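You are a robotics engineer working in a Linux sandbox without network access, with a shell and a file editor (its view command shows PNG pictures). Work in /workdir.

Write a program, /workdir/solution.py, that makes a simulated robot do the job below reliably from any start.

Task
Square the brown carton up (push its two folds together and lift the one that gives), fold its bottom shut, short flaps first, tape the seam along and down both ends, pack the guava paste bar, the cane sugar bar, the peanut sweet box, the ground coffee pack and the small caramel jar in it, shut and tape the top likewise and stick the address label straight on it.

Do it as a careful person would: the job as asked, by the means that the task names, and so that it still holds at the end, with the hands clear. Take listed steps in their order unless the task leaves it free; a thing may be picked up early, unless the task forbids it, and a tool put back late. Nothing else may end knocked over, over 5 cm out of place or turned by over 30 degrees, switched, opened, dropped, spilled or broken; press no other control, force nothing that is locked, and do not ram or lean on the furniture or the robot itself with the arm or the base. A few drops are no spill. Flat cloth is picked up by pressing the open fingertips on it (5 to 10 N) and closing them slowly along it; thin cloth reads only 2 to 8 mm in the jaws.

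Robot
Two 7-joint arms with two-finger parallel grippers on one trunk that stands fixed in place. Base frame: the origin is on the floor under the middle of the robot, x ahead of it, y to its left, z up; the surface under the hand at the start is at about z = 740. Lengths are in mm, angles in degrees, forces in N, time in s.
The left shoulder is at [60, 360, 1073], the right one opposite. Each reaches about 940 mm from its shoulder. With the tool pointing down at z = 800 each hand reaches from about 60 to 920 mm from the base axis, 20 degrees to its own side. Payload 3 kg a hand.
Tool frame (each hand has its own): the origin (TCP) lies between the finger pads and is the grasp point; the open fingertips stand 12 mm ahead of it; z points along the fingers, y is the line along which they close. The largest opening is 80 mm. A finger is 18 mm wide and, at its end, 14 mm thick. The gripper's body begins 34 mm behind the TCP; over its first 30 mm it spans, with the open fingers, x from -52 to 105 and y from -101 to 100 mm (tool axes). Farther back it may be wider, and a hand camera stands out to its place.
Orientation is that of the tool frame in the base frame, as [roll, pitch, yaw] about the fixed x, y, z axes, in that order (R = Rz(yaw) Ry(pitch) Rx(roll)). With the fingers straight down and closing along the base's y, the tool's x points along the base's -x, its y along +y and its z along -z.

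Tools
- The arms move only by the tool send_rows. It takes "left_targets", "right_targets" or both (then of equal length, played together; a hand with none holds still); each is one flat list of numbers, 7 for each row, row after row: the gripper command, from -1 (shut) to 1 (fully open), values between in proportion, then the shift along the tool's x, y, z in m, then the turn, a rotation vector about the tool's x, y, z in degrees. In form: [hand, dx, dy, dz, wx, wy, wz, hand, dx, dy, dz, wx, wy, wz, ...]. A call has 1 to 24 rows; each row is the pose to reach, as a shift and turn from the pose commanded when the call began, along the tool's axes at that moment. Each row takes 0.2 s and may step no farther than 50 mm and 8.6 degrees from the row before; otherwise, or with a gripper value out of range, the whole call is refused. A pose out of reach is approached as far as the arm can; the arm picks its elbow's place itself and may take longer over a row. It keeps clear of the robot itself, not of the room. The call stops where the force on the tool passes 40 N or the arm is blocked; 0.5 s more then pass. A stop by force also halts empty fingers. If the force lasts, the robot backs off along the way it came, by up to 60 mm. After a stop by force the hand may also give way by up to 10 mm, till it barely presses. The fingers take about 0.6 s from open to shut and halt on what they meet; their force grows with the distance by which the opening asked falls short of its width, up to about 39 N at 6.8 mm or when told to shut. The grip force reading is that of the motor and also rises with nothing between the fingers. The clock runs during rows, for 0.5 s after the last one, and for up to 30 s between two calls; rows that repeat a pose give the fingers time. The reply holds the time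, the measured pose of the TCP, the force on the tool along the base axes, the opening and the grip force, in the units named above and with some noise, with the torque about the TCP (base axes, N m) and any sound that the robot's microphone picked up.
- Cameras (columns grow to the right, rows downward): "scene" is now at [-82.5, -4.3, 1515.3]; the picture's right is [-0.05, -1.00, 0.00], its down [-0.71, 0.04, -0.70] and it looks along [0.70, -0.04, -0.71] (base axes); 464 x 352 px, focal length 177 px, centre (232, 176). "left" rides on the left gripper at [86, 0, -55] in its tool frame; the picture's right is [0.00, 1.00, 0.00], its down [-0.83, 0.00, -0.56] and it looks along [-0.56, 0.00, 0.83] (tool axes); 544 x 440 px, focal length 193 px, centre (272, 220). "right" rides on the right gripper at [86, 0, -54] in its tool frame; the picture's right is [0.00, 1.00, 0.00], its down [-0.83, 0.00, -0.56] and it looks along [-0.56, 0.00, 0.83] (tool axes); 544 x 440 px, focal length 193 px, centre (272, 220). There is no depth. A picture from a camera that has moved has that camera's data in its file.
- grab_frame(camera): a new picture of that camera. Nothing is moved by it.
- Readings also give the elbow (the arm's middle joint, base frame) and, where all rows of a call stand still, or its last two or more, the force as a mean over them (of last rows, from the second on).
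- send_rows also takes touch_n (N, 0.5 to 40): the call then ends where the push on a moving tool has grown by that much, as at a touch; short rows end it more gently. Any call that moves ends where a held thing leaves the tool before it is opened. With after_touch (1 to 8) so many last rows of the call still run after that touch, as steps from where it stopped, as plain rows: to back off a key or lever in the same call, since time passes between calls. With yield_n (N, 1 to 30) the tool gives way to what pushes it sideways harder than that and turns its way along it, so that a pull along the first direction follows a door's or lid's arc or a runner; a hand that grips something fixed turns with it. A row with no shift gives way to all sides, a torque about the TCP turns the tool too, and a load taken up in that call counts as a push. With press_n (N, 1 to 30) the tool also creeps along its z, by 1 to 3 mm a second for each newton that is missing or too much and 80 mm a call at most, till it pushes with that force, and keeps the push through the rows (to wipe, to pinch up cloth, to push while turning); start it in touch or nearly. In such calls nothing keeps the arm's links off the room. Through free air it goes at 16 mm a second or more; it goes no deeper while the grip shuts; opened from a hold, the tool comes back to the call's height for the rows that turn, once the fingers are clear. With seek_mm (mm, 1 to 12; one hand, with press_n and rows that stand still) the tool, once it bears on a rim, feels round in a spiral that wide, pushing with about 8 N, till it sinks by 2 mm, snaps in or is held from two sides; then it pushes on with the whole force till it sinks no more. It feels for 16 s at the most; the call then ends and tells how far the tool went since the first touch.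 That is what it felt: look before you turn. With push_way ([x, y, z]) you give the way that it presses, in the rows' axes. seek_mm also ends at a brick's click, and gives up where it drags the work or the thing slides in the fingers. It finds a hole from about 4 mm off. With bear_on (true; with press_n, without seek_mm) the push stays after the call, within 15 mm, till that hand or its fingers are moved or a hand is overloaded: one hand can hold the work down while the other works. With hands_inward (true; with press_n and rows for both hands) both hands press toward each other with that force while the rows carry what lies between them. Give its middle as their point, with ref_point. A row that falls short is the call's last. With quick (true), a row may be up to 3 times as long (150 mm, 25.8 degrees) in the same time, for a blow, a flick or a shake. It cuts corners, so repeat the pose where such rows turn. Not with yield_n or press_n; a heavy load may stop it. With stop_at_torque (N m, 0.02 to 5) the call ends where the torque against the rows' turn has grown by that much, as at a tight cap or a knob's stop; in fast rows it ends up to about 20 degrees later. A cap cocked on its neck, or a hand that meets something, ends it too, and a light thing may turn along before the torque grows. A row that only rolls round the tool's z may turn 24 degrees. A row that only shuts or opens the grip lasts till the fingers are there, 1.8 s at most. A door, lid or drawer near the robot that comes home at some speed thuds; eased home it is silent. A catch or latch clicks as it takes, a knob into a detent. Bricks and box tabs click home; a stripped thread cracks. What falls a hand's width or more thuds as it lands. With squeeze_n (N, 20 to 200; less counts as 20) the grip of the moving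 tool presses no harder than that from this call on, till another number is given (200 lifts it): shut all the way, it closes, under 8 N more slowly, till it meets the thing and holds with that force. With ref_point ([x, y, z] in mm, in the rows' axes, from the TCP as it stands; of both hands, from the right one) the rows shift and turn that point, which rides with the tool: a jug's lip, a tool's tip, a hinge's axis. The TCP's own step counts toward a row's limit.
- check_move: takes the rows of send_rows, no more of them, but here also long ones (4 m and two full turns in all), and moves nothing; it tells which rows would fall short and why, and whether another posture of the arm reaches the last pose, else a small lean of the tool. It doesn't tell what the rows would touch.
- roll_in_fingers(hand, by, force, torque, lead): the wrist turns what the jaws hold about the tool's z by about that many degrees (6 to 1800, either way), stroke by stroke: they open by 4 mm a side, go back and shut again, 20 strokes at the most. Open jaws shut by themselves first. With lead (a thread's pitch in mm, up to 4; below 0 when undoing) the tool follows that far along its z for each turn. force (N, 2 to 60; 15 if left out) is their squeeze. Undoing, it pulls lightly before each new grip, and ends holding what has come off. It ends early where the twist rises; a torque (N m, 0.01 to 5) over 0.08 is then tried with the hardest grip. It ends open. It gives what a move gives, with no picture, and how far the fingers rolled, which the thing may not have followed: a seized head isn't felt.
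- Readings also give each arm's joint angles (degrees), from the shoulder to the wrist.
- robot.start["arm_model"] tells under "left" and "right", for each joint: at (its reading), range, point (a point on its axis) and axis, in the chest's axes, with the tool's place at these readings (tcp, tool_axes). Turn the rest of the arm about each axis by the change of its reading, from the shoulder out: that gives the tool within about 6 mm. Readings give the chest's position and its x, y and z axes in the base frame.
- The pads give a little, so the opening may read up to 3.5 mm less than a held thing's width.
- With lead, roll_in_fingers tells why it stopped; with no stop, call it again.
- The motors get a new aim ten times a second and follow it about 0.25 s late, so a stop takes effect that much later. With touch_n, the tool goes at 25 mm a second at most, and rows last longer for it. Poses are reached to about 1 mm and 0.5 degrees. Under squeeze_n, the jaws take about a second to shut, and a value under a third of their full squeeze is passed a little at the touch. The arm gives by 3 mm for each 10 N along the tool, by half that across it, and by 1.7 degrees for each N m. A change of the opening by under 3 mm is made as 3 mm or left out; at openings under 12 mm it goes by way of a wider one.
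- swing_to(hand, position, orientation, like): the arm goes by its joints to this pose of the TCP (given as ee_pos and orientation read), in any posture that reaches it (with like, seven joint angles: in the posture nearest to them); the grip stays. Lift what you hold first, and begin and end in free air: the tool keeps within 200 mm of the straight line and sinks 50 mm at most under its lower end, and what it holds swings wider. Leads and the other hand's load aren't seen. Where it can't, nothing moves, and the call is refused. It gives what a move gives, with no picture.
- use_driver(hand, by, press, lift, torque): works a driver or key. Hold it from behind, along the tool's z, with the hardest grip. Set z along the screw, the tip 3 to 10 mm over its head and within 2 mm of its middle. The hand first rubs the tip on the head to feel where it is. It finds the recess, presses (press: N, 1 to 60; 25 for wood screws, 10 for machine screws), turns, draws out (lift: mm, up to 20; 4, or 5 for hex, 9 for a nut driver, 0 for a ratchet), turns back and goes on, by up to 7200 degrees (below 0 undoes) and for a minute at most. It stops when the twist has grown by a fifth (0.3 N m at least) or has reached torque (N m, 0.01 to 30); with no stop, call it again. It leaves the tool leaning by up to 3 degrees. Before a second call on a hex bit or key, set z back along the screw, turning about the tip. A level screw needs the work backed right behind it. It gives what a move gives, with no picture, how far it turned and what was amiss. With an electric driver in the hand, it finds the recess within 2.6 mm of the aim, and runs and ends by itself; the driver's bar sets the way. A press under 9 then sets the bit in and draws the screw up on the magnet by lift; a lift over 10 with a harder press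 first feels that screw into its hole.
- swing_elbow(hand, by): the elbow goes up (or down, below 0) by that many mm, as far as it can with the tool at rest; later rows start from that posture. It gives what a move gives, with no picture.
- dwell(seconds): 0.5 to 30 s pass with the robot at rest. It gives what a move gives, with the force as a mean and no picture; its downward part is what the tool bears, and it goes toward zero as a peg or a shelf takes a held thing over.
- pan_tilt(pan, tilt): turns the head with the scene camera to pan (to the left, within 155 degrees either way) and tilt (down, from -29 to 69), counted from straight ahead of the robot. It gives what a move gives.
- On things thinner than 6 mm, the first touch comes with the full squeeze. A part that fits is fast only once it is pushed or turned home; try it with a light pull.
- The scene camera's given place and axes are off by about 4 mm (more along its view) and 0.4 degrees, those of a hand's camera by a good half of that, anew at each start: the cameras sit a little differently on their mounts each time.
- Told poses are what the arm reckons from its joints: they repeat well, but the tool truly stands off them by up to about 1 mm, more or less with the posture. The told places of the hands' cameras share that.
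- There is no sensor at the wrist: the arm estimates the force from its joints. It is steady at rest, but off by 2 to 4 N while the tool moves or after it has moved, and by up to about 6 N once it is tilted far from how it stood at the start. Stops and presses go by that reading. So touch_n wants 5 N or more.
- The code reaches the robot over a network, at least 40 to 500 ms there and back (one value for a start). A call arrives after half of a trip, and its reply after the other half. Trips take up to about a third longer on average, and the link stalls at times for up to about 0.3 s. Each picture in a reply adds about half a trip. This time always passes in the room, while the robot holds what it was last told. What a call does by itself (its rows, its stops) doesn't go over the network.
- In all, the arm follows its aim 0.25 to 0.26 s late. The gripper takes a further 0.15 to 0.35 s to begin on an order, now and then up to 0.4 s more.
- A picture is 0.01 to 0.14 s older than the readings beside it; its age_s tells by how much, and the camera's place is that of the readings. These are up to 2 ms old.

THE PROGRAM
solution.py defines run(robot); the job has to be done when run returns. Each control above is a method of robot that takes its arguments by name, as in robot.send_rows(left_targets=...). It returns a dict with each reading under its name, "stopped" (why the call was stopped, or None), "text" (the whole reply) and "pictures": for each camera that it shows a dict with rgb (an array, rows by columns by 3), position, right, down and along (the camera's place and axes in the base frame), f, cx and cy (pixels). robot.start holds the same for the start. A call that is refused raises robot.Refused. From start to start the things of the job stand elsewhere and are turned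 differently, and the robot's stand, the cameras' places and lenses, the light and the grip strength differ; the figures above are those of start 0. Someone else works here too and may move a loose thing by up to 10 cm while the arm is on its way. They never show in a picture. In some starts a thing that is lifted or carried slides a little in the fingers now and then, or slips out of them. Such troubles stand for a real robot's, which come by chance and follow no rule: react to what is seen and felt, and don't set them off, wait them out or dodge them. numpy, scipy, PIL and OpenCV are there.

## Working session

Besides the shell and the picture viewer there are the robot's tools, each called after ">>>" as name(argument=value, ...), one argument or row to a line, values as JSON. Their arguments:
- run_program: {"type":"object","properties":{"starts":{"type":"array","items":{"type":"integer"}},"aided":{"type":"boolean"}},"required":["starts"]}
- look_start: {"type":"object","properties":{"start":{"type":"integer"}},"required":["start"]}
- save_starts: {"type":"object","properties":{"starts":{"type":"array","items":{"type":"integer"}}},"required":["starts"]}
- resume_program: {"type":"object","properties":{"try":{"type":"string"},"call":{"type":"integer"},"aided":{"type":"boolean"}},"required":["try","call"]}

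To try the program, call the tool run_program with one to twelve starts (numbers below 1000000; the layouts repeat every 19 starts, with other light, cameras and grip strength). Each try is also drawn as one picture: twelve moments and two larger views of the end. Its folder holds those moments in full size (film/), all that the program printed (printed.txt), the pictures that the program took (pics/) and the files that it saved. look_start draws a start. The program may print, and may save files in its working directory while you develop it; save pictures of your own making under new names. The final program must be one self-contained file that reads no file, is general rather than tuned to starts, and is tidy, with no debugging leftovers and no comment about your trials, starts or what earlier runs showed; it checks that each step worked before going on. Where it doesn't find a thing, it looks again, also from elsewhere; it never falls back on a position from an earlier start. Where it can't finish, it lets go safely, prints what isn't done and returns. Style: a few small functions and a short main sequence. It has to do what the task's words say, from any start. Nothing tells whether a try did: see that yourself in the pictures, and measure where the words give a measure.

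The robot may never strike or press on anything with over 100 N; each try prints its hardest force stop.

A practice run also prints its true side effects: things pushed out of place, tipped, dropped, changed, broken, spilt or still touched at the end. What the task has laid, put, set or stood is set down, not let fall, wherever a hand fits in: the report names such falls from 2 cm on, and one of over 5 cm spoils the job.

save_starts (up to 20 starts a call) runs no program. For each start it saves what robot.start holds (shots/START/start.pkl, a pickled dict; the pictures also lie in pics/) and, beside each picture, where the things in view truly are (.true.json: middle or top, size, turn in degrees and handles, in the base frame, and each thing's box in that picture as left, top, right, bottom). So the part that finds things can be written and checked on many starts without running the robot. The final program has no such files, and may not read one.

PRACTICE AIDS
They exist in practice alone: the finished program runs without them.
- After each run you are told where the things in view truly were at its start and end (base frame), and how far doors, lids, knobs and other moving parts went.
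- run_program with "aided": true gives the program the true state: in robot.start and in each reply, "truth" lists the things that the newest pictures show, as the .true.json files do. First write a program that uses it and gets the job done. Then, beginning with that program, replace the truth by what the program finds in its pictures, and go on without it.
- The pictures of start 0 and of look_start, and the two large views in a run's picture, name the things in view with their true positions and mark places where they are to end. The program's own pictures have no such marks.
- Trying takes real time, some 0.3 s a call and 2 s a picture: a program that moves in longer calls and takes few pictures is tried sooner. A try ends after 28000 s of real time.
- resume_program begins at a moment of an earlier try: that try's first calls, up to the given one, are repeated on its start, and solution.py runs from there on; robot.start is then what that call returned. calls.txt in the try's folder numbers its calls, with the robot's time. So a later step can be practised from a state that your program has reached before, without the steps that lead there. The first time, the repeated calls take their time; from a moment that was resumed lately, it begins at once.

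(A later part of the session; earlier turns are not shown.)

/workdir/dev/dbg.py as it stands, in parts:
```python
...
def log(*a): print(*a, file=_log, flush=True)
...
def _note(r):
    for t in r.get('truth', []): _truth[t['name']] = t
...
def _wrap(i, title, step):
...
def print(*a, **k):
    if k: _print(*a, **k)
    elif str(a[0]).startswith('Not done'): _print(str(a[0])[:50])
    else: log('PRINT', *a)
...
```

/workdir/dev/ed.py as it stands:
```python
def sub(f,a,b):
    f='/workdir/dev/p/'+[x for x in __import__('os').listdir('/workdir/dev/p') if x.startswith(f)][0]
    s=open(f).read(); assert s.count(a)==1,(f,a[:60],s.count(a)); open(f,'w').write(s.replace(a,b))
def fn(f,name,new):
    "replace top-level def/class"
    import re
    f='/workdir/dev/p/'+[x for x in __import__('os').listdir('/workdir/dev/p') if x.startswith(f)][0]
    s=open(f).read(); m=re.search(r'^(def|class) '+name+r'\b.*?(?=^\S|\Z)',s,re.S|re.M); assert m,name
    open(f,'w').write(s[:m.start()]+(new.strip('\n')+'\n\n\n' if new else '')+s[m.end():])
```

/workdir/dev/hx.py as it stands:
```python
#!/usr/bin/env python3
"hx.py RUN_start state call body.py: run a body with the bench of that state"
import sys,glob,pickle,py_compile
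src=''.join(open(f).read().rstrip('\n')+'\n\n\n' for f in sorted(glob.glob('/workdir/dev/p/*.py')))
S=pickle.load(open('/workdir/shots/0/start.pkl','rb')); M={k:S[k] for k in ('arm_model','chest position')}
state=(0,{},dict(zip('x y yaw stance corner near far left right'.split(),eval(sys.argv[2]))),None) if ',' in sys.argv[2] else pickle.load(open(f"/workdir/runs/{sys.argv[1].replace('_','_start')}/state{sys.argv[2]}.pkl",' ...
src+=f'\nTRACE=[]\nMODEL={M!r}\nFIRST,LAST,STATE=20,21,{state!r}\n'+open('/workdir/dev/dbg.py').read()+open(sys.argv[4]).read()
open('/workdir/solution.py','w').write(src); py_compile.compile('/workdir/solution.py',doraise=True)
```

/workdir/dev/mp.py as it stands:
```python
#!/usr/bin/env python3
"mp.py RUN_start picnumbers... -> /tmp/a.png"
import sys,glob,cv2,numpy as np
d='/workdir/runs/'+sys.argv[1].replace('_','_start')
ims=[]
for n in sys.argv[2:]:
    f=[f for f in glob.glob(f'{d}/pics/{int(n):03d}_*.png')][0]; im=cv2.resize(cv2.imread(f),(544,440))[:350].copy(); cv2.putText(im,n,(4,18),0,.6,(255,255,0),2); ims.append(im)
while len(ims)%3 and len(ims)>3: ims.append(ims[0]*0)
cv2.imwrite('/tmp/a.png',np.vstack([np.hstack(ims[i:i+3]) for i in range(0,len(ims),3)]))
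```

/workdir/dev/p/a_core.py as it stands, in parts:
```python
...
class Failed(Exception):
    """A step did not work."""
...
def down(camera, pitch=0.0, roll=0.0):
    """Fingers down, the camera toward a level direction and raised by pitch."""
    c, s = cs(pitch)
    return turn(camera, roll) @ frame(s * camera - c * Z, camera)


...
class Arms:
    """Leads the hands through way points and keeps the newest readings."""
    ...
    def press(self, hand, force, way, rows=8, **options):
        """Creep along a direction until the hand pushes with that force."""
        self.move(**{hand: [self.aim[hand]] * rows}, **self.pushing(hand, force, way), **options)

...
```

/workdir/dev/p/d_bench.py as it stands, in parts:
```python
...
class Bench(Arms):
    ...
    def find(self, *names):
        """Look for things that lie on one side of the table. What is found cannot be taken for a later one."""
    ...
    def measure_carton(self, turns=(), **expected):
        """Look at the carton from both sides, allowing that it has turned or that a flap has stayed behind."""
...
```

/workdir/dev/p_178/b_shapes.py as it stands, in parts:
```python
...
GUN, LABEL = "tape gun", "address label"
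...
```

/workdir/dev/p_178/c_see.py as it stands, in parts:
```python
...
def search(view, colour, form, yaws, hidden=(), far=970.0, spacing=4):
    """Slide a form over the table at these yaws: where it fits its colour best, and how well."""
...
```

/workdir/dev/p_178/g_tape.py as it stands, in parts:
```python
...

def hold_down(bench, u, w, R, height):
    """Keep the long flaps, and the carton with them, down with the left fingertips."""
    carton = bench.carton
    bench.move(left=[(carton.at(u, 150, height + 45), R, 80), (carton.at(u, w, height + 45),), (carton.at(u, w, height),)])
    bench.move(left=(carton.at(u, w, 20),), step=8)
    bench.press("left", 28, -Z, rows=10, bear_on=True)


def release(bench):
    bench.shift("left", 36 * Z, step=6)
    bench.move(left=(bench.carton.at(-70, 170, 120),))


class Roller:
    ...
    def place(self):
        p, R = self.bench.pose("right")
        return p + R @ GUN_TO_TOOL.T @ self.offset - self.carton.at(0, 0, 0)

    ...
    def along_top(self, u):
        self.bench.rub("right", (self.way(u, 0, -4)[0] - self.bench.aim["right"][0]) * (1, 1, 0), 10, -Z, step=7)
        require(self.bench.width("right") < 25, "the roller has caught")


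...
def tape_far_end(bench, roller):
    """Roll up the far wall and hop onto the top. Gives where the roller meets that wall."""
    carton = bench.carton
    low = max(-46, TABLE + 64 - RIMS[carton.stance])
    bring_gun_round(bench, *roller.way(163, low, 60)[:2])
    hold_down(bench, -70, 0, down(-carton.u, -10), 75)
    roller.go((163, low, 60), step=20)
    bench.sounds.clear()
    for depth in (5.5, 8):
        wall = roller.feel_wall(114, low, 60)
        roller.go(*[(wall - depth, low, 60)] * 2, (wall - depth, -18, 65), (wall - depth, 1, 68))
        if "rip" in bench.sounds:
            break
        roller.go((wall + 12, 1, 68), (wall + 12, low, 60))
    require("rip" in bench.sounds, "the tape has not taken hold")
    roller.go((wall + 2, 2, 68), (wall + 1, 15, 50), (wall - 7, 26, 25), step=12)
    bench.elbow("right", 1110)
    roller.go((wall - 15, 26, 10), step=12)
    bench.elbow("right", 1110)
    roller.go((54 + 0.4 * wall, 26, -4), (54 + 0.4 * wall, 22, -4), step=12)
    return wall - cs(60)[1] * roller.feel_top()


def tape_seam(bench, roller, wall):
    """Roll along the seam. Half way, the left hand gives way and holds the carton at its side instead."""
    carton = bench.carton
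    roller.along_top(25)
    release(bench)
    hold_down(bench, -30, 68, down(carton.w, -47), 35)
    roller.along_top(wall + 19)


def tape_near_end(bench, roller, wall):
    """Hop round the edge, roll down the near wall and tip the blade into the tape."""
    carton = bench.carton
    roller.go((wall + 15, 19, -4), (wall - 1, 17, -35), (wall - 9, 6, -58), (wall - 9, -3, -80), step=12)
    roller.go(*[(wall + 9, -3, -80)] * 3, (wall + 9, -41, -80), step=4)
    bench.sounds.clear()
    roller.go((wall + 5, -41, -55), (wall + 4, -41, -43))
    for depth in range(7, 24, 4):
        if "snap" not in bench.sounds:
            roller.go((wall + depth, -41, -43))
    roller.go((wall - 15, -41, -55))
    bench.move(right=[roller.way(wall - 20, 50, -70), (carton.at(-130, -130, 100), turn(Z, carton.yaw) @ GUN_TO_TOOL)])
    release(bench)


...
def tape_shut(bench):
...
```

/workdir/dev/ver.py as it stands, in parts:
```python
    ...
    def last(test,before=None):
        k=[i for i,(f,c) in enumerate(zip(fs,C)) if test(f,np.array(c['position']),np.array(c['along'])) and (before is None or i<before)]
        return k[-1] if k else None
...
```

```bash
cd /workdir/dev && cat > body2.py <<'E'

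TRACE += ['along_top','hold_down','tape_near_end','feel_top']
def prep(bench):
    bench.measure_carton(); bench.find(GUN, LABEL)
_rub = Arms.rub
def rub(self, hand, by, *a, **k):
    _rub(self, hand, by, *a, **k); log('   RUB', self.last['text'][:900].replace('\n',' | '))
Arms.rub = rub
def once(bench):
    try: tape_shut(bench)
    except Failed as e: log('FAILED', e)
STEPS = [(t, _wrap(i, t, s)) for i, (t, s) in enumerate([('prep', prep), ('tape', once)])]
E
./hx.py 179_215 "626,-25,-45,'bottom up',88,90,90,45,55" 112 body2.py
```

```text
{'x': 626, 'y': -25, 'yaw': -45, 'stance': 'bottom up', 'corner': 88, 'near': 90, 'far': 90, 'left': 45, 'right': 55}
```

>>> resume_program(
  try="179_start215",
  call=112,
  aided=true,
)

```text
start 215: the program ran to its end; ended at 364 s after 85 calls; force stops 0; side effects: none; picture: runs/180_start215/film.png
truly, at the start (base frame, mm): brown carton middle [676.0, 15.0, 742.0], turned -80.0 degrees; guava paste bar middle [622.0, 216.0, 756.0], turned 133.0 degrees; brown carton inside top [632.0, 7.0, 828.0], turned -80.0 degrees; cane sugar bar middle [860.0, 263.0, 754.0], turned -134.0 degrees; peanut sweet box middle [738.0, 280.0, 757.0], turned -119.0 degrees; ground coffee pack middle [865.0, 412.0, 759.0], turned 116.0 degrees; small caramel jar middle [680.0, 434.0, 770.0], turned -130.0 degrees; address label middle [674.0, -577.0, 815.0], turned -70.0 degrees; brown carton back bottom flap middle [614.0, -169.0, 752.0], turned to 0.0 degrees (shut 90.0, open 0.0); brown carton back wall middle [707.0, -152.0, 752.0], turned to 178.0 degrees (shut 90.0, open 0.0); red tape gun middle [739.0, -374.0, 769.0], turned 0.0 degrees; brown carton back top flap middle [799.0, -135.0, 752.0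], turned to 0.0 degrees (shut 90.0, open 0.0); brown carton left bottom flap middle [581.0, 33.0, 749.0], turned to 0.0 degrees (shut 90.0, open 0.0); brown carton left wall middle [669.0, 50.0, 749.0], turned to 2.0 degrees (shut 90.0, open 0.0); brown carton front bottom flap middle [583.0, -2.0, 742.0], turned to 0.0 degrees (shut 90.0, open 0.0); brown carton left top flap middle [758.0, 66.0, 749.0], turned to 0.0 degrees (shut 90.0, open 0.0)
truly, at the end (base frame, mm): brown carton middle [701.0, 38.0, 876.0], turned 136.0 degrees; guava paste bar middle [600.0, 370.0, 756.0], turned 90.0 degrees; brown carton inside top [641.0, -24.0, 921.0], turned 136.0 degrees; cane sugar bar middle [860.0, 263.0, 754.0], turned -134.0 degrees; peanut sweet box middle [738.0, 280.0, 757.0], turned -119.0 degrees; ground coffee pack middle [865.0, 412.0, 759.0], turned 116.0 degrees; small caramel jar middle [680.0, 434.0, 770.0], turned -130.0 degrees; address label middle [674.0, -577.0, 815.0], turned -70.0 degrees; brown carton right bottom flap middle [581.0, 31.0, 923.0], turned to 90.0 degrees (shut 90.0, open 0.0); brown carton right wall middle [551.0, 63.0, 876.0], turned to 87.8 degrees (shut 90.0, open 0.0); brown carton back bottom flap middle [606.0, -51.0, 927.0], turned to 90.0 degrees (shut 90.0, open 0.0); brown carton front bottom flap middle [671.0, 7.0, 927.0], turned to 90.3 degrees (shut 90.0, open 0.0); brown carton back wall middle [576.0, -82.0, 876.0], turned to 92.2 degrees (shut 90.0, open 0.0); brown carton left bottom flap middle [696.0, -76.0, 923.0], turned to 90.0 degrees (shut 90.0, open 0.0); brown carton right top flap middle [550.0, 63.0, 786.0], turned to -1.3 degrees (shut 90.0, open 0.0); brown carton back top flap middle [576.0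, -82.0, 783.0], turned to 0.4 degrees (shut 90.0, open 0.0)
truly, parts that move: brown carton back bottom flap turns from 90 (shut) to 0 (open) degrees: 0 at the start, -89.3 to 90.3 on the way, 90 at the end; brown carton back wall turns from 90 (shut) to 0 (open) degrees: 178 at the start, 45 to 178 on the way, 92.2 at the end; brown carton back top flap turns from 90 (shut) to 0 (open) degrees: 0 at the start, -0.7 to 1.4 on the way, 0.4 at the end; brown carton left bottom flap turns from 90 (shut) to 0 (open) degrees: 0 at the start, 0 to 128.4 on the way, 90 at the end; brown carton left wall turns from 90 (shut) to 0 (open) degrees: 2 at the start, 2 to 135 on the way, 87.8 at the end; brown carton front bottom flap turns from 90 (shut) to 0 (open) degrees: 0 at the start, -109.1 to 90.3 on the way, 90.3 at the end; brown carton left top flap turns from 90 (shut) to 0 (open) degrees: 0 at the start, 0 to 1.5 on the way, 1.5 at the end; brown carton front top flap turns from 90 (shut) to 0 (open) degrees: 0 at the start, -0.4 to 17.6 on the way, 7 at the end
```

```bash
cd /workdir/dev; grep -v "^FIT.*tape gun" ../runs/180_start215/log.txt | sed -e 's/bbf.*//' | cut -c1-420 | sed -n 3,100p | grep -v "^      TR"
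```

```text
  114 t228 swing>arrive r[600 -244 1190] F[1 -1 0] w50.2 q[-8 -4 13 108 24 76 -91]
FIT 115 card 0.97 bottom up 630 -26 -45.4 c88 flaps [90 90 43 60] | true in [634 -24 921] yaw 136.0 bw [569 -82 876] 
  117 t231 swing>arrive r[620 -330 1100] F[0 0 1] w50.2 q[-9 1 12 113 0 66 3]
FIT 118 address  1.00 674 -578 20 | err 0.0 -1.2 0.0 tilt 0
STEP 1 tape n=118 t=231
  120 t238 swing>arrive l[688 129 1096] F[-3 0 -1] w49.9 q[11 16 9 97 2 59 -27]
  121 t244 swing>arrive r[640 -391 976] F[0 -1 1] w50.2 q[-10 6 7 137 3 12 -186]
  122 t246 approach>approach r[639 -392 886] F[-1 -1 0] w40.3
FELT room tape g 10
  124 t247 hold_gun>take r[679 -393 806] F[0 -1 0] w40.3
  125 t249 hold_gun>take r[697 -392 768] F[-1 -1 1] w40.3
  126 t251 take>grip r[697 -392 768] F[0 -1 1] w22.0
  127 t252 tape_shut>take_gun r[697 -392 798] F[0 0 -5] w22.0
  128 t254 tape_shut>take_gun r[698 -392 888] F[-1 -1 -4] w22.0
  129 t260 tape_far_end>bring_gun_round r[710 -333 890] F[0 1 -4] w22.0 q[38 59 -52 74 32 90 -34]
  130 t262 bring_gun_round>elbow r[710 -334 890] F[0 1 -3] w22.0 q[13 46 -12 75 1 84 -18] right hand out of reach, approached as far as the arm can: row 1
  131 t265 tape_far_end>bring_gun_round r[867 -266 950] F[0 -2 -2] w22.0 q[-19 56 24 71 72 58 -58]
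  132 t266 swing>arrive r[868 -265 950] F[0 -3 -4] w22.0 q[-25 59 34 71 63 53 -56]
  133 t267 bring_gun_round>elbow r[868 -266 950] F[1 -2 -3] w22.0 q[-40 73 61 74 30 41 -45]
  134 t270 tape_far_end>hold_down l[581 24 1002] F[0 -3 0] w79.9
  136 t272 tape_far_end>hold_down l[581 23 952] F[-2 0 9] w79.2
  138 t274 hold_down>press l[581 23 942] F[-6 2 29] w78.5
  140 t275 tape_shut>tape_far_end r[866 -266 946] F[0 -2 -3] w22.0
  141 t278 g>feel_wall r[846 -248 946] F[-1 -4 -3] w22.0 heard: rip stopped in row 9 (right hand): the force on the tool changed by as much as was asked; the commanded pose now lies on the row's line, as far along as the tool got
FELT feel_wall 136.2
  142 t280 tape_shut>tape_far_end r[852 -251 968] F[4 -8 -3] w22.1 heard: rip
  143 t283 tape_shut>tape_far_end r[795 -193 1105] F[0 -2 -4] w22.0
  144 t286 tape_far_end>elbow r[796 -192 1106] F[0 -4 -4] w22.0 q[-54 83 90 99 -57 25 0]
  145 t287 tape_shut>tape_far_end r[760 -156 1128] F[-1 -3 -5] w22.0
  146 t288 tape_far_end>elbow r[759 -156 1128] F[-1 -3 -4] w22.0 q[-55 84 94 105 -84 28 12]
  147 t290 tape_shut>tape_far_end r[720 -116 1134] F[-1 -3 -2] w22.0
  148 t292 feel_top>press r[719 -115 1127] F[0 -3 7] w22.0 heard: rip
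FELT feel_top -0.7
  150 t295 rub>rub r[661 -57 1127] F[0 -4 7] w22.0 heard: rip, rip
   RUB t: 295.1 | left_ee_pos: [581.5, 23.0, 941.8] | left_orientation: [180.0, 10.6, 134.4] | left_force: [-5.4, 3.1, 28.7] | left_still pressing with: 28 | left_wrist_torque: [0.08, 0.27, -0.13] | left_width: 78.7 | left_finger_force: 0.1 | left_joint angles: [19.8, 17.8, 13.0, 118.9, -2.6, 33.4, -11.8] | left_elbow: [217.1, 284.1, 1348.8] | right_ee_pos: [660.6, -56.9, 1126.6] | right_orientation: [-170.0, 64.0, -
  151 t297 tape_seam>release l[581 24 963] F[-1 0 -3] w79.9
  152 t299 tape_seam>release l[702 144 1042] F[-1 -2 -3] w79.9
  153 t303 tape_seam>hold_down l[658 43 962] F[1 -1 0] w79.9
  155 t304 tape_seam>hold_down l[657 44 947] F[1 -4 0] w79.9
  157 t307 hold_down>press l[660 43 943] F[0 -3 29] w79.9
  159 t312 rub>rub r[562 43 1124] F[0 -4 8] w22.0 heard: rip, snap
   RUB t: 311.6 | left_ee_pos: [659.8, 43.2, 939.7] | left_orientation: [179.8, 47.0, 44.8] | left_force: [0.0, -3.1, 27.4] | left_still pressing with: 28 | left_wrist_torque: [0.56, 0.53, -0.4] | left_width: 79.9 | left_finger_force: 0.1 | left_joint angles: [-4.9, 50.0, 32.1, 74.9, 18.5, 81.4, -119.7] | left_elbow: [350.0, 341.0, 1223.1] | right_ee_pos: [561.8, 42.7, 1123.9] | right_orientation: [-170.8, 63.9, -126
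  160 t317 tape_shut>tape_near_end r[415 193 1006] F[-1 -4 -3] w22.0
  162 t318 tape_shut>tape_near_end r[407 200 986] F[-1 -4 -3] w22.0
  164 t322 tape_shut>tape_near_end r[416 190 948] F[-6 2 -2] w22.9
  166 t327 tape_shut>tape_near_end r[467 140 1040] F[0 -3 -3] w22.9
  168 t328 tape_shut>tape_near_end r[469 137 1040] F[0 -3 -3] w22.9
  170 t329 tape_shut>tape_near_end r[471 134 1040] F[-1 -2 -2] w22.9
  172 t329 tape_shut>tape_near_end r[473 133 1041] F[-5 0 -1] w22.9
  174 t330 tape_shut>tape_near_end r[475 129 1041] F[-5 2 -1] w23.4
  176 t331 tape_shut>tape_near_end r[477 127 1041] F[-6 2 0] w23.8
  178 t334 tape_shut>tape_near_end r[433 173 1016] F[0 -3 -3] w23.8
  180 t338 tape_shut>tape_near_end r[446 -24 1028] F[0 0 -5] w22.7
  182 t340 tape_near_end>release l[658 44 961] F[0 -2 0] w79.9
  184 t342 tape_near_end>release l[699 144 1040] F[0 -2 -2] w79.9
  186 t347 tape_shut>put_gun_down r[697 -363 809] F[-1 -1 -5] w22.0
  187 t350 put_gun_down>lower r[697 -363 769] F[-2 0 -2] w22.0
  188 t351 put_gun_down>grip r[697 -363 768] F[0 0 0] w40.0
  189 t354 tape_shut>put_gun_down r[698 -362 997] F[0 0 -1] w40.0
  190 t356 swing>arrive l[600 194 1190] F[0 -1 0] w79.9 q[4 -3 6 107 23 73 -86]
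  191 t360 swing>arrive r[600 -246 1190] F[0 0 0] w40.0 q[-7 -4 11 108 23 76 -91]
FIT 192 card 0.97 bottom up 635 -24 -44.6 c88 flaps [86 50 90 90] | true in [641 -24 921] yaw 136.0 bw [576 -82 876] 
  196 t364 swing>arrive l[543 67 1026] F[0 0 -1] w79.9 q[42 4 -11 122 2 50 -15]
FELT taped 0.00
FAILED an end is not taped
```

```bash
cd /workdir/dev && grep -A1 -E "^  (148|155|157|159) " ../runs/180_start215/log.txt | grep TR | cut -c1-150; grep -E "elbow|feel_|rub|hold_down>press|tape_near_end r" ../runs/178_start209/log.txt | tail -22 | cut -c1-150; grep RUB ../runs/180_start215/log.txt | cut -c380-1000; ls ../runs/180_start215/pics | tail -60 | grep png | tr '\n' ' '
```

```text
      TR [1 4 -6] [-3 -83 -51] 136.0 tilt None bbf=90 btf=1 fbf=90 ftf=4 lbf=90 lw=88 rbf=90
      TR [3 4 -6] [-3 -83 -51] 136.0 tilt None bbf=90 btf=1 fbf=90 ftf=4 lbf=90 lw=88 rbf=90
      TR [2 5 -6] [-3 -83 -51] 136.0 tilt None bbf=90 btf=1 fbf=90 ftf=4 lbf=90 lw=88 rbf=90
  180 t378 draw_gun_near>rub r[689 -278 808] F[5 3 13] w0.0
  181 t378 draw_gun_near>rub r[678 -283 808] F[3 2 16] w0.0
  225 t457 bring_gun_round>elbow r[729 -326 890] F[0 1 -3] w22.0 q[4 50 2 66 -10 88 -15] right hand out of reach, approached as far as the arm can: ro
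  227 t462 bring_gun_round>elbow r[882 -249 950] F[0 1 -4] w22.0 q[-34 76 60 64 27 48 -42]
  230 t469 hold_down>press l[578 24 942] F[-9 4 28] w80.1
  232 t472 g>feel_wall r[858 -230 947] F[0 -1 -3] w22.0 heard: rip stopped in row 10 (right hand): the force on the tool changed by as much as was ask
FELT feel_wall 135.2
  235 t480 tape_far_end>elbow r[807 -180 1106] F[0 -1 -3] w22.0 q[-51 81 89 95 -46 27 -10]
  237 t483 tape_far_end>elbow r[766 -145 1128] F[0 1 -3] w22.0 q[-53 83 93 103 -77 27 5]
  239 t487 feel_top>press r[723 -107 1126] F[1 0 6] w22.0
FELT feel_top -1.6
  240 t490 along_top>rub r[662 -53 1126] F[2 0 6] w22.0 heard: rip, rip
  245 t501 hold_down>press l[655 46 943] F[0 -4 27] w80.1
  246 t506 along_top>rub r[556 42 1126] F[0 0 4] w22.0 heard: rip, rip, rip, rip
  247 t512 tape_shut>tape_near_end r[402 181 1004] F[-3 0 -4] w22.0
  248 t513 tape_shut>tape_near_end r[392 187 986] F[0 0 -2] w22.0
  249 t517 tape_shut>tape_near_end r[402 178 948] F[-8 5 -2] w22.0 heard: rip, rip, rip
  250 t521 tape_shut>tape_near_end r[456 130 1040] F[-2 1 -3] w22.0
  251 t522 tape_shut>tape_near_end r[458 129 1040] F[-2 2 -5] w22.0
  252 t523 tape_shut>tape_near_end r[460 127 1040] F[-5 4 -3] w22.0 heard: snap
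  253 t526 tape_shut>tape_near_end r[420 163 1016] F[-2 0 -3] w22.0
  254 t529 tape_shut>tape_near_end r[446 -33 1028] F[-2 0 -4] w22.0
.6] | right_orientation: [-170.0, 64.0, -126.1] | right_force: [0.5, -3.5, 7.2] | right_wrist_torque: [0.04, 0.21, 0.27] | right_width: 22.0 | right_finger_force: 24.5 | right_joint angles: [-54.0, 72.9, 93.3, 117.2, -114.3, 28.4, 41.6] | right_elbow: [303.0, -554.9, 1170.2] | right joints allow a turn about the tool's z of: [90.0, -330.0] | chest position: [-1.0, 0.3, 1072.9] | chest axes: [[1.0, 0.0, 0.0008], [0.0, 1.0, -0.0001], [-0.0008, 0.0001, 1.0]] | head pan, tilt: [-2.3, 43.6] | heard: rip, rip
 | right_orientation: [-170.8, 63.9, -126.8] | right_force: [0.1, -3.6, 8.1] | right_wrist_torque: [0.13, 0.19, 0.18] | right_width: 22.0 | right_finger_force: 24.1 | right_joint angles: [-46.7, 69.5, 97.3, 125.4, -125.4, 39.6, 62.1] | right_elbow: [320.0, -516.9, 1193.2] | right joints allow a turn about the tool's z of: [70.0, -350.0] | chest position: [-0.9, 0.1, 1072.9] | chest axes: [[1.0, 0.0, 0.0007], [0.0, 1.0, 0.0001], [-0.0007, -0.0001, 1.0]] | head pan, tilt: [-2.3, 43.6] | heard: rip, snap
146_left.png 147_right.png 149_right.png 150_right.png 155_right.png 169_scene.png 171_scene.png 173_scene.png 184_scene.png 189_scene.png 191_scene.png 193_scene.png 196_scene.png 198_scene.png 200_scene.png 202_scene.png 204_scene.png 206_scene.png 208_scene.png 210_scene.png 212_scene.png 214_scene.png 216_scene.png 218_scene.png 220_scene.png 228_left.png 229_right.png 230_left.png 231_right.png 233_left.png 
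```

```bash
cd /workdir/dev && grep -E "^      TR|^  1[4-7][0-9] " ../runs/180_start215/log.txt | sed -n 8,32p | cut -c1-110; cat > body3.py <<'E'

TRACE += ['along_top','rub']
def prep(bench):
    bench.measure_carton(); bench.find(GUN, LABEL)
def tape_seam(bench, roller, wall):
    carton = bench.carton
    roller.along_top(25)
    release(bench)
    hold_down(bench, -30, 68, down(carton.w, -47), 35)
    for u in (0,-25,-50,-75,wall+19):
        roller.along_top(u); l=bench.last
        log('   AT',u,roller.place()@carton.u,roller.place()@carton.w,roller.place()[2],l['right_orientation'],l['right_wrist_torque'],l['left_ee_pos'],l['left_force'])
        for c in ('left','right'): _note(bench.robot.grab_frame(camera=c))
        log('   ',{k[13:]:t.get('centre') for k,t in _truth.items() if 'bottom flap' in k or 'wall' in k}, _truth.get('red tape gun'))
    raise Failed('end')
def once(bench):
    try: tape_shut(bench)
    except Failed as e: log('FAILED', e)
STEPS = [(t, _wrap(i, t, s)) for i, (t, s) in enumerate([('prep', prep), ('tape', once)])]
E
./hx.py 179_215 "626,-25,-45,'bottom up',88,90,90,45,55" 112 body3.py
```

```text
  144 t286 tape_far_end>elbow r[796 -192 1106] F[0 -4 -4] w22.0 q[-54 83 90 99 -57 25 0]
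  145 t287 tape_shut>tape_far_end r[760 -156 1128] F[-1 -3 -5] w22.0
  146 t288 tape_far_end>elbow r[759 -156 1128] F[-1 -3 -4] w22.0 q[-55 84 94 105 -84 28 12]
  147 t290 tape_shut>tape_far_end r[720 -116 1134] F[-1 -3 -2] w22.0
  148 t292 feel_top>press r[719 -115 1127] F[0 -3 7] w22.0 heard: rip
      TR [1 4 -6] [-3 -83 -51] 136.0 tilt None bbf=90 btf=1 fbf=90 ftf=4 lbf=90 lw=88 rbf=90
  150 t295 rub>rub r[661 -57 1127] F[0 -4 7] w22.0 heard: rip, rip
  151 t297 tape_seam>release l[581 24 963] F[-1 0 -3] w79.9
  152 t299 tape_seam>release l[702 144 1042] F[-1 -2 -3] w79.9
  153 t303 tape_seam>hold_down l[658 43 962] F[1 -1 0] w79.9
      TR [3 4 -6] [-3 -83 -51] 136.0 tilt None bbf=90 btf=1 fbf=90 ftf=4 lbf=90 lw=88 rbf=90
  155 t304 tape_seam>hold_down l[657 44 947] F[1 -4 0] w79.9
      TR [3 4 -6] [-3 -83 -51] 136.0 tilt None bbf=90 btf=1 fbf=90 ftf=4 lbf=90 lw=88 rbf=90
  157 t307 hold_down>press l[660 43 943] F[0 -3 29] w79.9
      TR [2 5 -6] [-3 -83 -51] 136.0 tilt None bbf=90 btf=1 fbf=90 ftf=4 lbf=90 lw=88 rbf=90
  159 t312 rub>rub r[562 43 1124] F[0 -4 8] w22.0 heard: rip, snap
  160 t317 tape_shut>tape_near_end r[415 193 1006] F[-1 -4 -3] w22.0
      TR [2 27 -8] [-3 -60 -52] 136.0 tilt None bbf=90 btf=1 fbf=90 ftf=18 lbf=90 lw=88 rbf=90
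  162 t318 tape_shut>tape_near_end r[407 200 986] F[-1 -4 -3] w22.0
      TR [2 27 -8] [-3 -60 -52] 136.0 tilt None bbf=90 btf=1 fbf=90 ftf=18 lbf=90 lw=88 rbf=90
  164 t322 tape_shut>tape_near_end r[416 190 948] F[-6 2 -2] w22.9
      TR [6 27 -8] [1 -60 -51] 136.0 tilt None bbf=90 btf=1 fbf=90 ftf=18 lbf=90 lw=88 rbf=90
  166 t327 tape_shut>tape_near_end r[467 140 1040] F[0 -3 -3] w22.9
      TR [6 27 -8] [1 -60 -51] 136.0 tilt None bbf=90 btf=1 fbf=90 ftf=18 lbf=90 lw=88 rbf=90 rtf=-2
  168 t328 tape_shut>tape_near_end r[469 137 1040] F[0 -3 -3] w22.9
{'x': 626, 'y': -25, 'yaw': -45, 'stance': 'bottom up', 'corner': 88, 'near': 90, 'far': 90, 'left': 45, 'right': 55}
```

>>> resume_program(
  try="179_start215",
  call=112,
  aided=true,
)

```text
start 215: the program ran to its end; ended at 316 s after 59 calls; force stops 0; side effects: sweets carton front bottom is still touched; yard tape gun is still touched; picture: runs/181_start215/film.png
truly, at the start (base frame, mm): brown carton middle [676.0, 15.0, 742.0], turned -80.0 degrees; guava paste bar middle [622.0, 216.0, 756.0], turned 133.0 degrees; brown carton inside top [632.0, 7.0, 828.0], turned -80.0 degrees; cane sugar bar middle [860.0, 263.0, 754.0], turned -134.0 degrees; peanut sweet box middle [738.0, 280.0, 757.0], turned -119.0 degrees; ground coffee pack middle [865.0, 412.0, 759.0], turned 116.0 degrees; small caramel jar middle [680.0, 434.0, 770.0], turned -130.0 degrees; address label middle [674.0, -577.0, 815.0], turned -70.0 degrees; brown carton back bottom flap middle [614.0, -169.0, 752.0], turned to 0.0 degrees (shut 90.0, open 0.0); brown carton back wall middle [707.0, -152.0, 752.0], turned to 178.0 degrees (shut 90.0, open 0.0); red tape gun middle [739.0, -374.0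, 769.0], turned 0.0 degrees; brown carton back top flap middle [799.0, -135.0, 752.0], turned to 0.0 degrees (shut 90.0, open 0.0); brown carton left bottom flap middle [581.0, 33.0, 749.0], turned to 0.0 degrees (shut 90.0, open 0.0); brown carton left wall middle [669.0, 50.0, 749.0], turned to 2.0 degrees (shut 90.0, open 0.0); brown carton front bottom flap middle [583.0, -2.0, 742.0], turned to 0.0 degrees (shut 90.0, open 0.0); brown carton left top flap middle [758.0, 66.0, 749.0], turned to 0.0 degrees (shut 90.0, open 0.0)
truly, at the end (base frame, mm): brown carton middle [710.0, 53.0, 873.0], turned 136.0 degrees; guava paste bar middle [600.0, 370.0, 756.0], turned 90.0 degrees; brown carton inside top [650.0, -9.0, 918.0], turned 136.0 degrees; cane sugar bar middle [860.0, 263.0, 754.0], turned -134.0 degrees; peanut sweet box middle [738.0, 280.0, 757.0], turned -119.0 degrees; ground coffee pack middle [865.0, 412.0, 759.0], turned 116.0 degrees; small caramel jar middle [680.0, 434.0, 770.0], turned -130.0 degrees; address label middle [674.0, -577.0, 815.0], turned -70.0 degrees; brown carton front bottom flap middle [680.0, 22.0, 923.0], turned to 90.3 degrees (shut 90.0, open 0.0); red tape gun middle [576.0, 29.0, 1082.0], turned -42.0 degrees; brown carton right bottom flap middle [590.0, 47.0, 920.0], turned to 90.0 degrees (shut 90.0, open 0.0); brown carton back bottom flap middle [615.0, -35.0, 924.0], turned to 90.3 degrees (shut 90.0, open 0.0); brown carton right wall middle [560.0, 78.0, 873.0], turned to 87.7 degrees (shut 90.0, open 0.0); brown carton back wall middle [584.0, -67.0, 875.0], turned to 92.3 degrees (shut 90.0, open 0.0); brown carton right top flap middle [559.0, 78.0, 784.0], turned to 0.0 degrees (shut 90.0, open 0.0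); brown carton back top flap middle [577.0, -74.0, 782.0], turned to -12.4 degrees (shut 90.0, open 0.0)
truly, parts that move: brown carton back bottom flap turns from 90 (shut) to 0 (open) degrees: 0 at the start, 0 to 90.3 on the way, 90.3 at the end; brown carton back wall turns from 90 (shut) to 0 (open) degrees: 178 at the start, 92.2 to 178 on the way, 92.3 at the end; brown carton back top flap turns from 90 (shut) to 0 (open) degrees: 0 at the start, -12.4 to 0.7 on the way, -12.4 at the end; brown carton left bottom flap turns from 90 (shut) to 0 (open) degrees: 0 at the start, 0 to 90 on the way, 90 at the end; brown carton left wall turns from 90 (shut) to 0 (open) degrees: 2 at the start, 2 to 87.8 on the way, 87.8 at the end; brown carton front bottom flap turns from 90 (shut) to 0 (open) degrees: 0 at the start, 0 to 90.3 on the way, 90.3 at the end; brown carton left top flap turns from 90 (shut) to 0 (open) degrees: 0 at the start, 0 to 0 on the way, 0 at the end; brown carton right bottom flap turns from 90 (shut) to 0 (open) degrees: 88.9 at the start, 88.9 to 90 on the way, 90 at the end
```

```bash
cd /workdir/dev && sed -n '/hold_down>press l\[6/,$p' ../runs/181_start215/log.txt | cut -c1-260 | sed -e "s/{'name.*//" | grep -v "^    {"; ./mp.py 181_215 $(ls ../runs/181_start215/pics | grep -E "(left|right).png" | tail -10 | cut -d_ -f1 | sed -n '1,2p;5,6p;9,10p')
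```

```text
  151 t307 hold_down>press l[660 44 943] F[0 -4 27] w79.9
  152 t309 along_top>rub r[643 -38 1125] F[0 -3 6] w22.0 heard: rip
      TR [3 13 -7] [-2 -74 -51] 136.0 tilt None bbf=90 fbf=90 ftf=10 lbf=90 lw=88 rbf=90
   AT 0 0.17746906056440417 0.21081253591187463 15.090237209998463 [-171.1, 63.8, -127.2] [0.07, 0.08, 0.37] [660.3, 43.6, 942.2] [-0.2, -3.7, 26.5]
  156 t310 along_top>rub r[625 -20 1124] F[1 -3 3] w22.0
      TR [2 23 -8] [-2 -64 -52] 136.0 tilt None bbf=90 btf=-11 fbf=90 ftf=16 lbf=90 lw=88 rbf=90
   AT -25 -25.772586204211102 0.20481832362539168 13.704417689370985 [-171.2, 63.8, -127.2] [0.27, 0.12, 0.35] [659.9, 43.6, 940.3] [0.6, -3.0, 26.9]
  160 t312 along_top>rub r[608 -3 1123] F[0 -3 4] w22.0
      TR [2 23 -8] [-3 -62 -52] 136.0 tilt None bbf=90 btf=-12 fbf=90 ftf=18 lbf=90 lw=88 rbf=90
   AT -50 -50.11968761125371 -0.3901696877189007 13.314182554697254 [-171.3, 63.7, -127.2] [0.27, 0.03, 0.08] [660.3, 44.1, 939.7] [0.3, -3.0, 26.7]
  164 t314 along_top>rub r[590 16 1123] F[0 -4 7] w22.0
      TR [2 23 -8] [-3 -62 -52] 136.0 tilt None bbf=90 btf=-12 fbf=90 ftf=18 lbf=90 lw=88 rbf=90
   AT -75 -75.32312738564394 -0.3120887554011915 13.181537540756267 [-171.1, 63.6, -127.1] [0.17, 0.12, 0.31] [660.3, 44.1, 939.7] [0.3, -2.9, 26.8]
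  168 t316 along_top>rub r[562 44 1123] F[0 -4 7] w22.0 heard: snap
      TR [3 25 -9] [-3 -62 -52] 136.0 tilt None bbf=90 btf=-12 fbf=90 ftf=18 lbf=90 lw=88 rbf=90
   AT -114.57346570278162 -115.45762850241006 -0.7856446654500907 12.885608628589807 [-171.1, 63.7, -127.0] [0.06, 0.15, 0.14] [660.3, 44.2, 939.7] [0.3, -2.9, 26.7]
FAILED end
```

View /tmp/a.png

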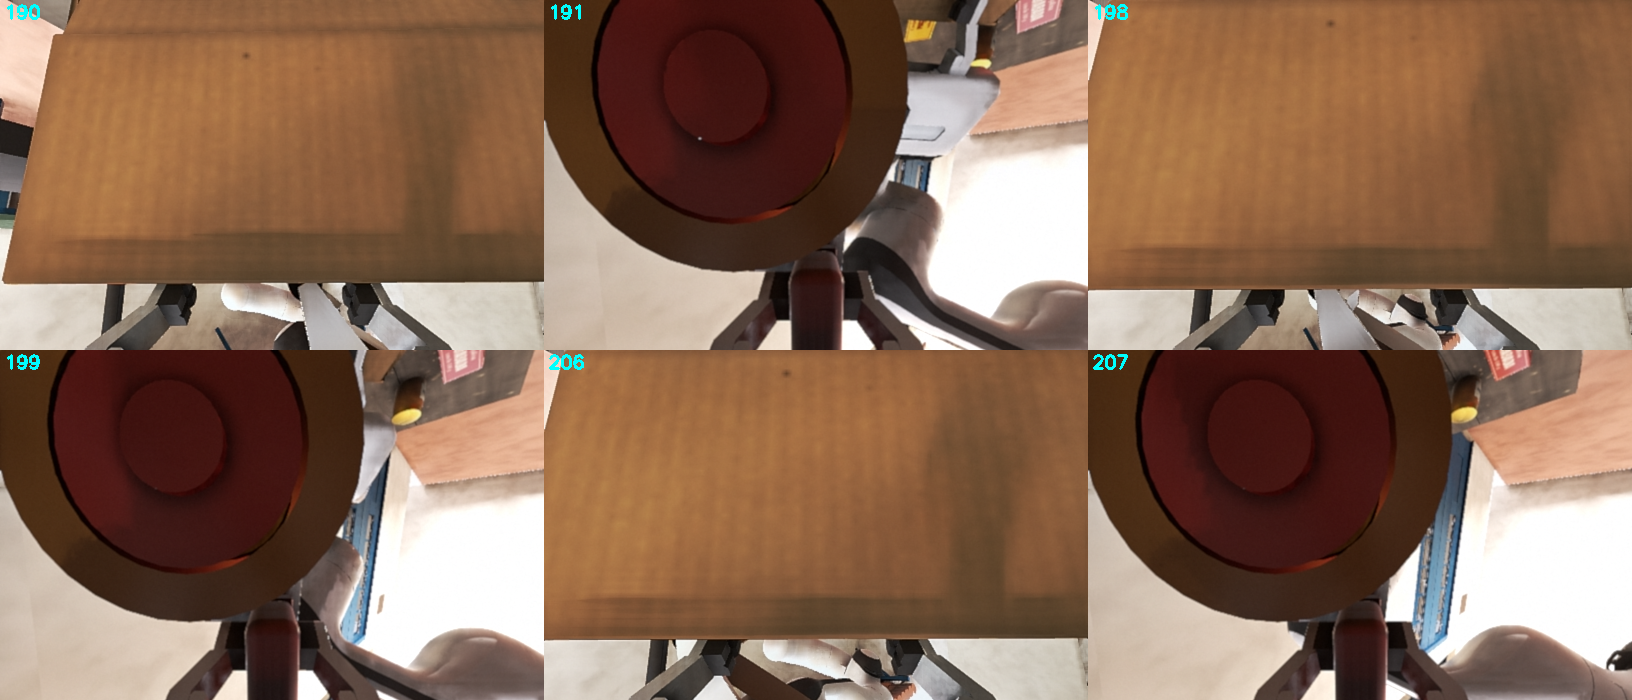

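```bash
cd /workdir/dev; cat > e3.py <<'E'
from ed import *
sub('g_','''def hold_down(bench, u, w, R, height):''','''def hold_down(bench, u, w, R, height, force):''')
sub('g_','''bench.press("left", 28, -Z, rows=10, bear_on=True)''','''bench.press("left", force, -Z, rows=10, bear_on=True)''')
sub('g_','''hold_down(bench, -70, 0, down(-carton.u, -10), 75)''','''hold_down(bench, -70, 0, down(-carton.u, -10), 75, 28)''')
sub('g_','''    """Roll along the seam. Half way, the left hand gives way and holds the carton at its side instead."""''',
'''    """Roll along the seam. Half way, the left hand gives way and holds the carton at its side instead.

    It holds lightly there, since a carton that stands on its flaps sways under the weight of both hands.
    """''')
sub('g_','''hold_down(bench, -30, 68, down(carton.w, -47), 35)''','''hold_down(bench, -30, 68, down(carton.w, -47), 35, 13)''')
sub('g_','''(wall - 9, -3, -80), step=12)
''','''(wall - 9, -3, -80), step=12)
    bench.press("left", 26, -Z, rows=4, bear_on=True)
''')
E
PYTHONPATH=. python e3.py; cat > body2.py <<'E'

TRACE += ['rub','hold_down','tape_near_end','feel_top']
def prep(bench):
    bench.measure_carton(); bench.find(GUN, LABEL)
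def once(bench):
    try: tape_shut(bench)
    except Failed as e: log('FAILED', e)
STEPS = [(t, _wrap(i, t, s)) for i, (t, s) in enumerate([('prep', prep), ('tape', once)])]
E
./hx.py 179_215 "626,-25,-45,'bottom up',88,90,90,45,55" 112 body2.py
```

```text
{'x': 626, 'y': -25, 'yaw': -45, 'stance': 'bottom up', 'corner': 88, 'near': 90, 'far': 90, 'left': 45, 'right': 55}
```

>>> resume_program(
  try="179_start215",
  call=112,
  aided=true,
)

```text
start 215: the program ran to its end; ended at 368 s after 88 calls; force stops 0; side effects: none; picture: runs/182_start215/film.png
truly, at the start (base frame, mm): brown carton middle [676.0, 15.0, 742.0], turned -80.0 degrees; guava paste bar middle [622.0, 216.0, 756.0], turned 133.0 degrees; brown carton inside top [632.0, 7.0, 828.0], turned -80.0 degrees; cane sugar bar middle [860.0, 263.0, 754.0], turned -134.0 degrees; peanut sweet box middle [738.0, 280.0, 757.0], turned -119.0 degrees; ground coffee pack middle [865.0, 412.0, 759.0], turned 116.0 degrees; small caramel jar middle [680.0, 434.0, 770.0], turned -130.0 degrees; address label middle [674.0, -577.0, 815.0], turned -70.0 degrees; brown carton back bottom flap middle [614.0, -169.0, 752.0], turned to 0.0 degrees (shut 90.0, open 0.0); brown carton back wall middle [707.0, -152.0, 752.0], turned to 178.0 degrees (shut 90.0, open 0.0); red tape gun middle [739.0, -374.0, 769.0], turned 0.0 degrees; brown carton back top flap middle [799.0, -135.0, 752.0], turned to 0.0 degrees (shut 90.0, open 0.0); brown carton left bottom flap middle [581.0, 33.0, 749.0], turned to 0.0 degrees (shut 90.0, open 0.0); brown carton left wall middle [669.0, 50.0, 749.0], turned to 2.0 degrees (shut 90.0, open 0.0); brown carton front bottom flap middle [583.0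, -2.0, 742.0], turned to 0.0 degrees (shut 90.0, open 0.0); brown carton left top flap middle [758.0, 66.0, 749.0], turned to 0.0 degrees (shut 90.0, open 0.0)
truly, at the end (base frame, mm): brown carton middle [696.0, 38.0, 876.0], turned 136.0 degrees; guava paste bar middle [600.0, 370.0, 756.0], turned 90.0 degrees; brown carton inside top [636.0, -24.0, 921.0], turned 136.0 degrees; cane sugar bar middle [860.0, 263.0, 754.0], turned -134.0 degrees; peanut sweet box middle [738.0, 280.0, 757.0], turned -119.0 degrees; ground coffee pack middle [865.0, 412.0, 759.0], turned 116.0 degrees; small caramel jar middle [680.0, 434.0, 770.0], turned -130.0 degrees; address label middle [674.0, -577.0, 815.0], turned -70.0 degrees; brown carton right bottom flap middle [576.0, 33.0, 923.0], turned to 90.0 degrees (shut 90.0, open 0.0); brown carton left bottom flap middle [691.0, -75.0, 923.0], turned to 90.0 degrees (shut 90.0, open 0.0); brown carton right wall middle [546.0, 64.0, 876.0], turned to 87.8 degrees (shut 90.0, open 0.0); brown carton left wall middle [720.0, -107.0, 876.0], turned to 87.8 degrees (shut 90.0, open 0.0); brown carton back bottom flap middle [601.0, -50.0, 927.0], turned to 90.1 degrees (shut 90.0, open 0.0); brown carton front bottom flap middle [666.0, 7.0, 927.0], turned to 90.3 degrees (shut 90.0, open 0.0); brown carton back wall middle [570.0, -81.0, 876.0], turned to 92.2 degrees (shut 90.0, open 0.0); brown carton right top flap middle [546.0, 64.0, 786.0], turned to -0.0 degrees (shut 90.0, open 0.0)
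truly, parts that move: brown carton back bottom flap turns from 90 (shut) to 0 (open) degrees: 0 at the start, 0 to 90.3 on the way, 90.1 at the end; brown carton back wall turns from 90 (shut) to 0 (open) degrees: 178 at the start, 92.2 to 178 on the way, 92.2 at the end; brown carton back top flap turns from 90 (shut) to 0 (open) degrees: 0 at the start, -0.4 to 0.7 on the way, -0.4 at the end; brown carton left bottom flap turns from 90 (shut) to 0 (open) degrees: 0 at the start, 0 to 90 on the way, 90 at the end; brown carton left wall turns from 90 (shut) to 0 (open) degrees: 2 at the start, 2 to 87.8 on the way, 87.8 at the end; brown carton front bottom flap turns from 90 (shut) to 0 (open) degrees: 0 at the start, 0 to 90.3 on the way, 90.3 at the end; brown carton left top flap turns from 90 (shut) to 0 (open) degrees: 0 at the start, 0 to 0 on the way, 0 at the end; brown carton right bottom flap turns from 90 (shut) to 0 (open) degrees: 88.9 at the start, 88.9 to 90 on the way, 90 at the end
```

```bash
cd /workdir/dev; sed -n '/hold_down l\[6/,$p' ../runs/182_start215/log.txt | sed -e 's/tilt None//; s/[bfl]bf=90//g; s/rbf.*//' | cut -c1-110 | head -48
```

```text
  157 t308 tape_seam>hold_down l[657 44 961] F[0 -3 -1] w79.9
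      TR [3 4 -6] [-2 -84 -51] 136.0   btf=1  ftf=4  lw=88 
  159 t309 tape_seam>hold_down l[658 44 948] F[0 -2 0] w79.9
      TR [3 4 -6] [-2 -84 -51] 136.0   btf=1  ftf=4  lw=88 
  161 t312 hold_down>press l[659 44 943] F[0 -3 13] w79.9
      TR [3 4 -6] [-2 -84 -51] 136.0   btf=1  ftf=4  lw=88 
  163 t316 along_top>rub r[562 43 1124] F[0 -4 6] w22.0 heard: rip, rip, rip
      TR [3 4 -6] [-2 -84 -51] 136.0   btf=1  ftf=4  lw=88 
  165 t322 tape_shut>tape_near_end r[418 191 1005] F[-1 -3 -2] w22.0
      TR [3 4 -6] [-2 -84 -51] 136.0   btf=1  ftf=4  lw=88 
  167 t323 tape_shut>tape_near_end r[409 199 985] F[-2 -4 -3] w22.0
      TR [3 4 -6] [-2 -84 -51] 136.0   btf=1  ftf=4  lw=88 
  169 t324 tape_near_end>press l[660 44 943] F[0 -3 26] w79.9
      TR [3 6 -6] [-2 -82 -51] 136.0   btf=1  ftf=5  lw=88 
  171 t328 tape_shut>tape_near_end r[417 189 948] F[-6 2 -2] w23.6 heard: rip, rip
      TR [3 6 -6] [-2 -81 -51] 136.0   btf=1  ftf=5  lw=88 
  173 t333 tape_shut>tape_near_end r[468 140 1039] F[-2 -3 -5] w23.6
      TR [3 7 -6] [-2 -80 -51] 136.0   btf=1  ftf=6  lw=88 
  175 t334 tape_shut>tape_near_end r[470 137 1039] F[0 -2 -4] w23.6
      TR [3 7 -6] [-2 -80 -51] 136.0   btf=1  ftf=6  lw=88 
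  177 t335 tape_shut>tape_near_end r[474 134 1039] F[-3 -2 -3] w23.6 heard: snap
      TR [3 7 -6] [-2 -80 -51] 136.0   btf=1  ftf=6  lw=88 
  179 t338 tape_shut>tape_near_end r[434 173 1015] F[-1 -4 -3] w23.6
      TR [3 7 -6] [-2 -80 -51] 136.0   btf=1  ftf=6  lw=88 
  181 t341 tape_shut>tape_near_end r[446 -23 1027] F[0 0 -4] w22.3
      TR [3 7 -6] [-2 -80 -51] 136.0   btf=1  ftf=6  lw=88 
  183 t343 tape_near_end>release l[658 44 966] F[-1 -1 -2] w79.9
      TR [3 7 -6] [-2 -82 -51] 136.0   btf=1  ftf=5  lw=88 
  185 t345 tape_near_end>release l[699 145 1044] F[0 -3 0] w79.9
      TR [3 7 -6] [-2 -82 -51] 136.0    ftf=5  lw=88 
  187 t350 tape_shut>put_gun_down r[700 -366 808] F[0 -1 -4] w22.0
  188 t352 put_gun_down>lower r[698 -368 770] F[0 -1 -2] w22.0
  189 t354 put_gun_down>grip r[698 -368 769] F[0 0 -1] w40.0
  190 t356 tape_shut>put_gun_down r[698 -369 999] F[1 0 -1] w40.0
  191 t358 swing>arrive l[600 195 1190] F[0 -2 -1] w79.9 q[5 -3 5 107 23 73 -86]
  192 t362 swing>arrive r[601 -245 1190] F[0 0 0] w40.0 q[-8 -4 13 108 24 76 -91]
FIT 193 card 0.97 bottom up 631 -25 -45.0 c88 flaps [90 45 87 90] | true in [636 -24 921] yaw 136.0 bw [570 -8
  197 t366 swing>arrive l[540 66 1027] F[0 -1 -1] w79.9 q[46 3 -15 123 3 49 -16]
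FELT taped 1.00
  199 t368 swing>arrive r[724 -116 1028] F[1 1 0] w40.0 q[15 32 5 79 2 71 -116]
FELT taped 1.00
FELT taped 1.00
```

```bash
cd /workdir/dev && cat > t80.py <<'E'
import glob,re,json,os,numpy as np
# height of the hand at the end of each slip, unaided runs: film has none, so use logs only
for f in sorted(glob.glob('../runs/1[0-6]*/log.txt')):
    L=open(f).read().split('\n'); t0=None
    for l in L:
        m=re.match(r'\s+(\d+) t(\d+) (\S+) (l|r)\[(.*?)\]',l)
        if not m: continue
        if m[3]=='take>grip': t0=int(m[2]); p0=m[5]
        if 'left the tool' in l and t0 and 'let_go' not in m[3] and 'between' not in m[3]: print(m[4],int(m[2])-t0,m[3].split('>')[-1],p0,'->',m[5],re.search(r'row \d+',l)[0] if 'row' in l else '')
E
python t80.py | sort -k1,1 -k2,2n | uniq | cut -c1-70 | column -c 200
```

```text
bash: column: command not found
```

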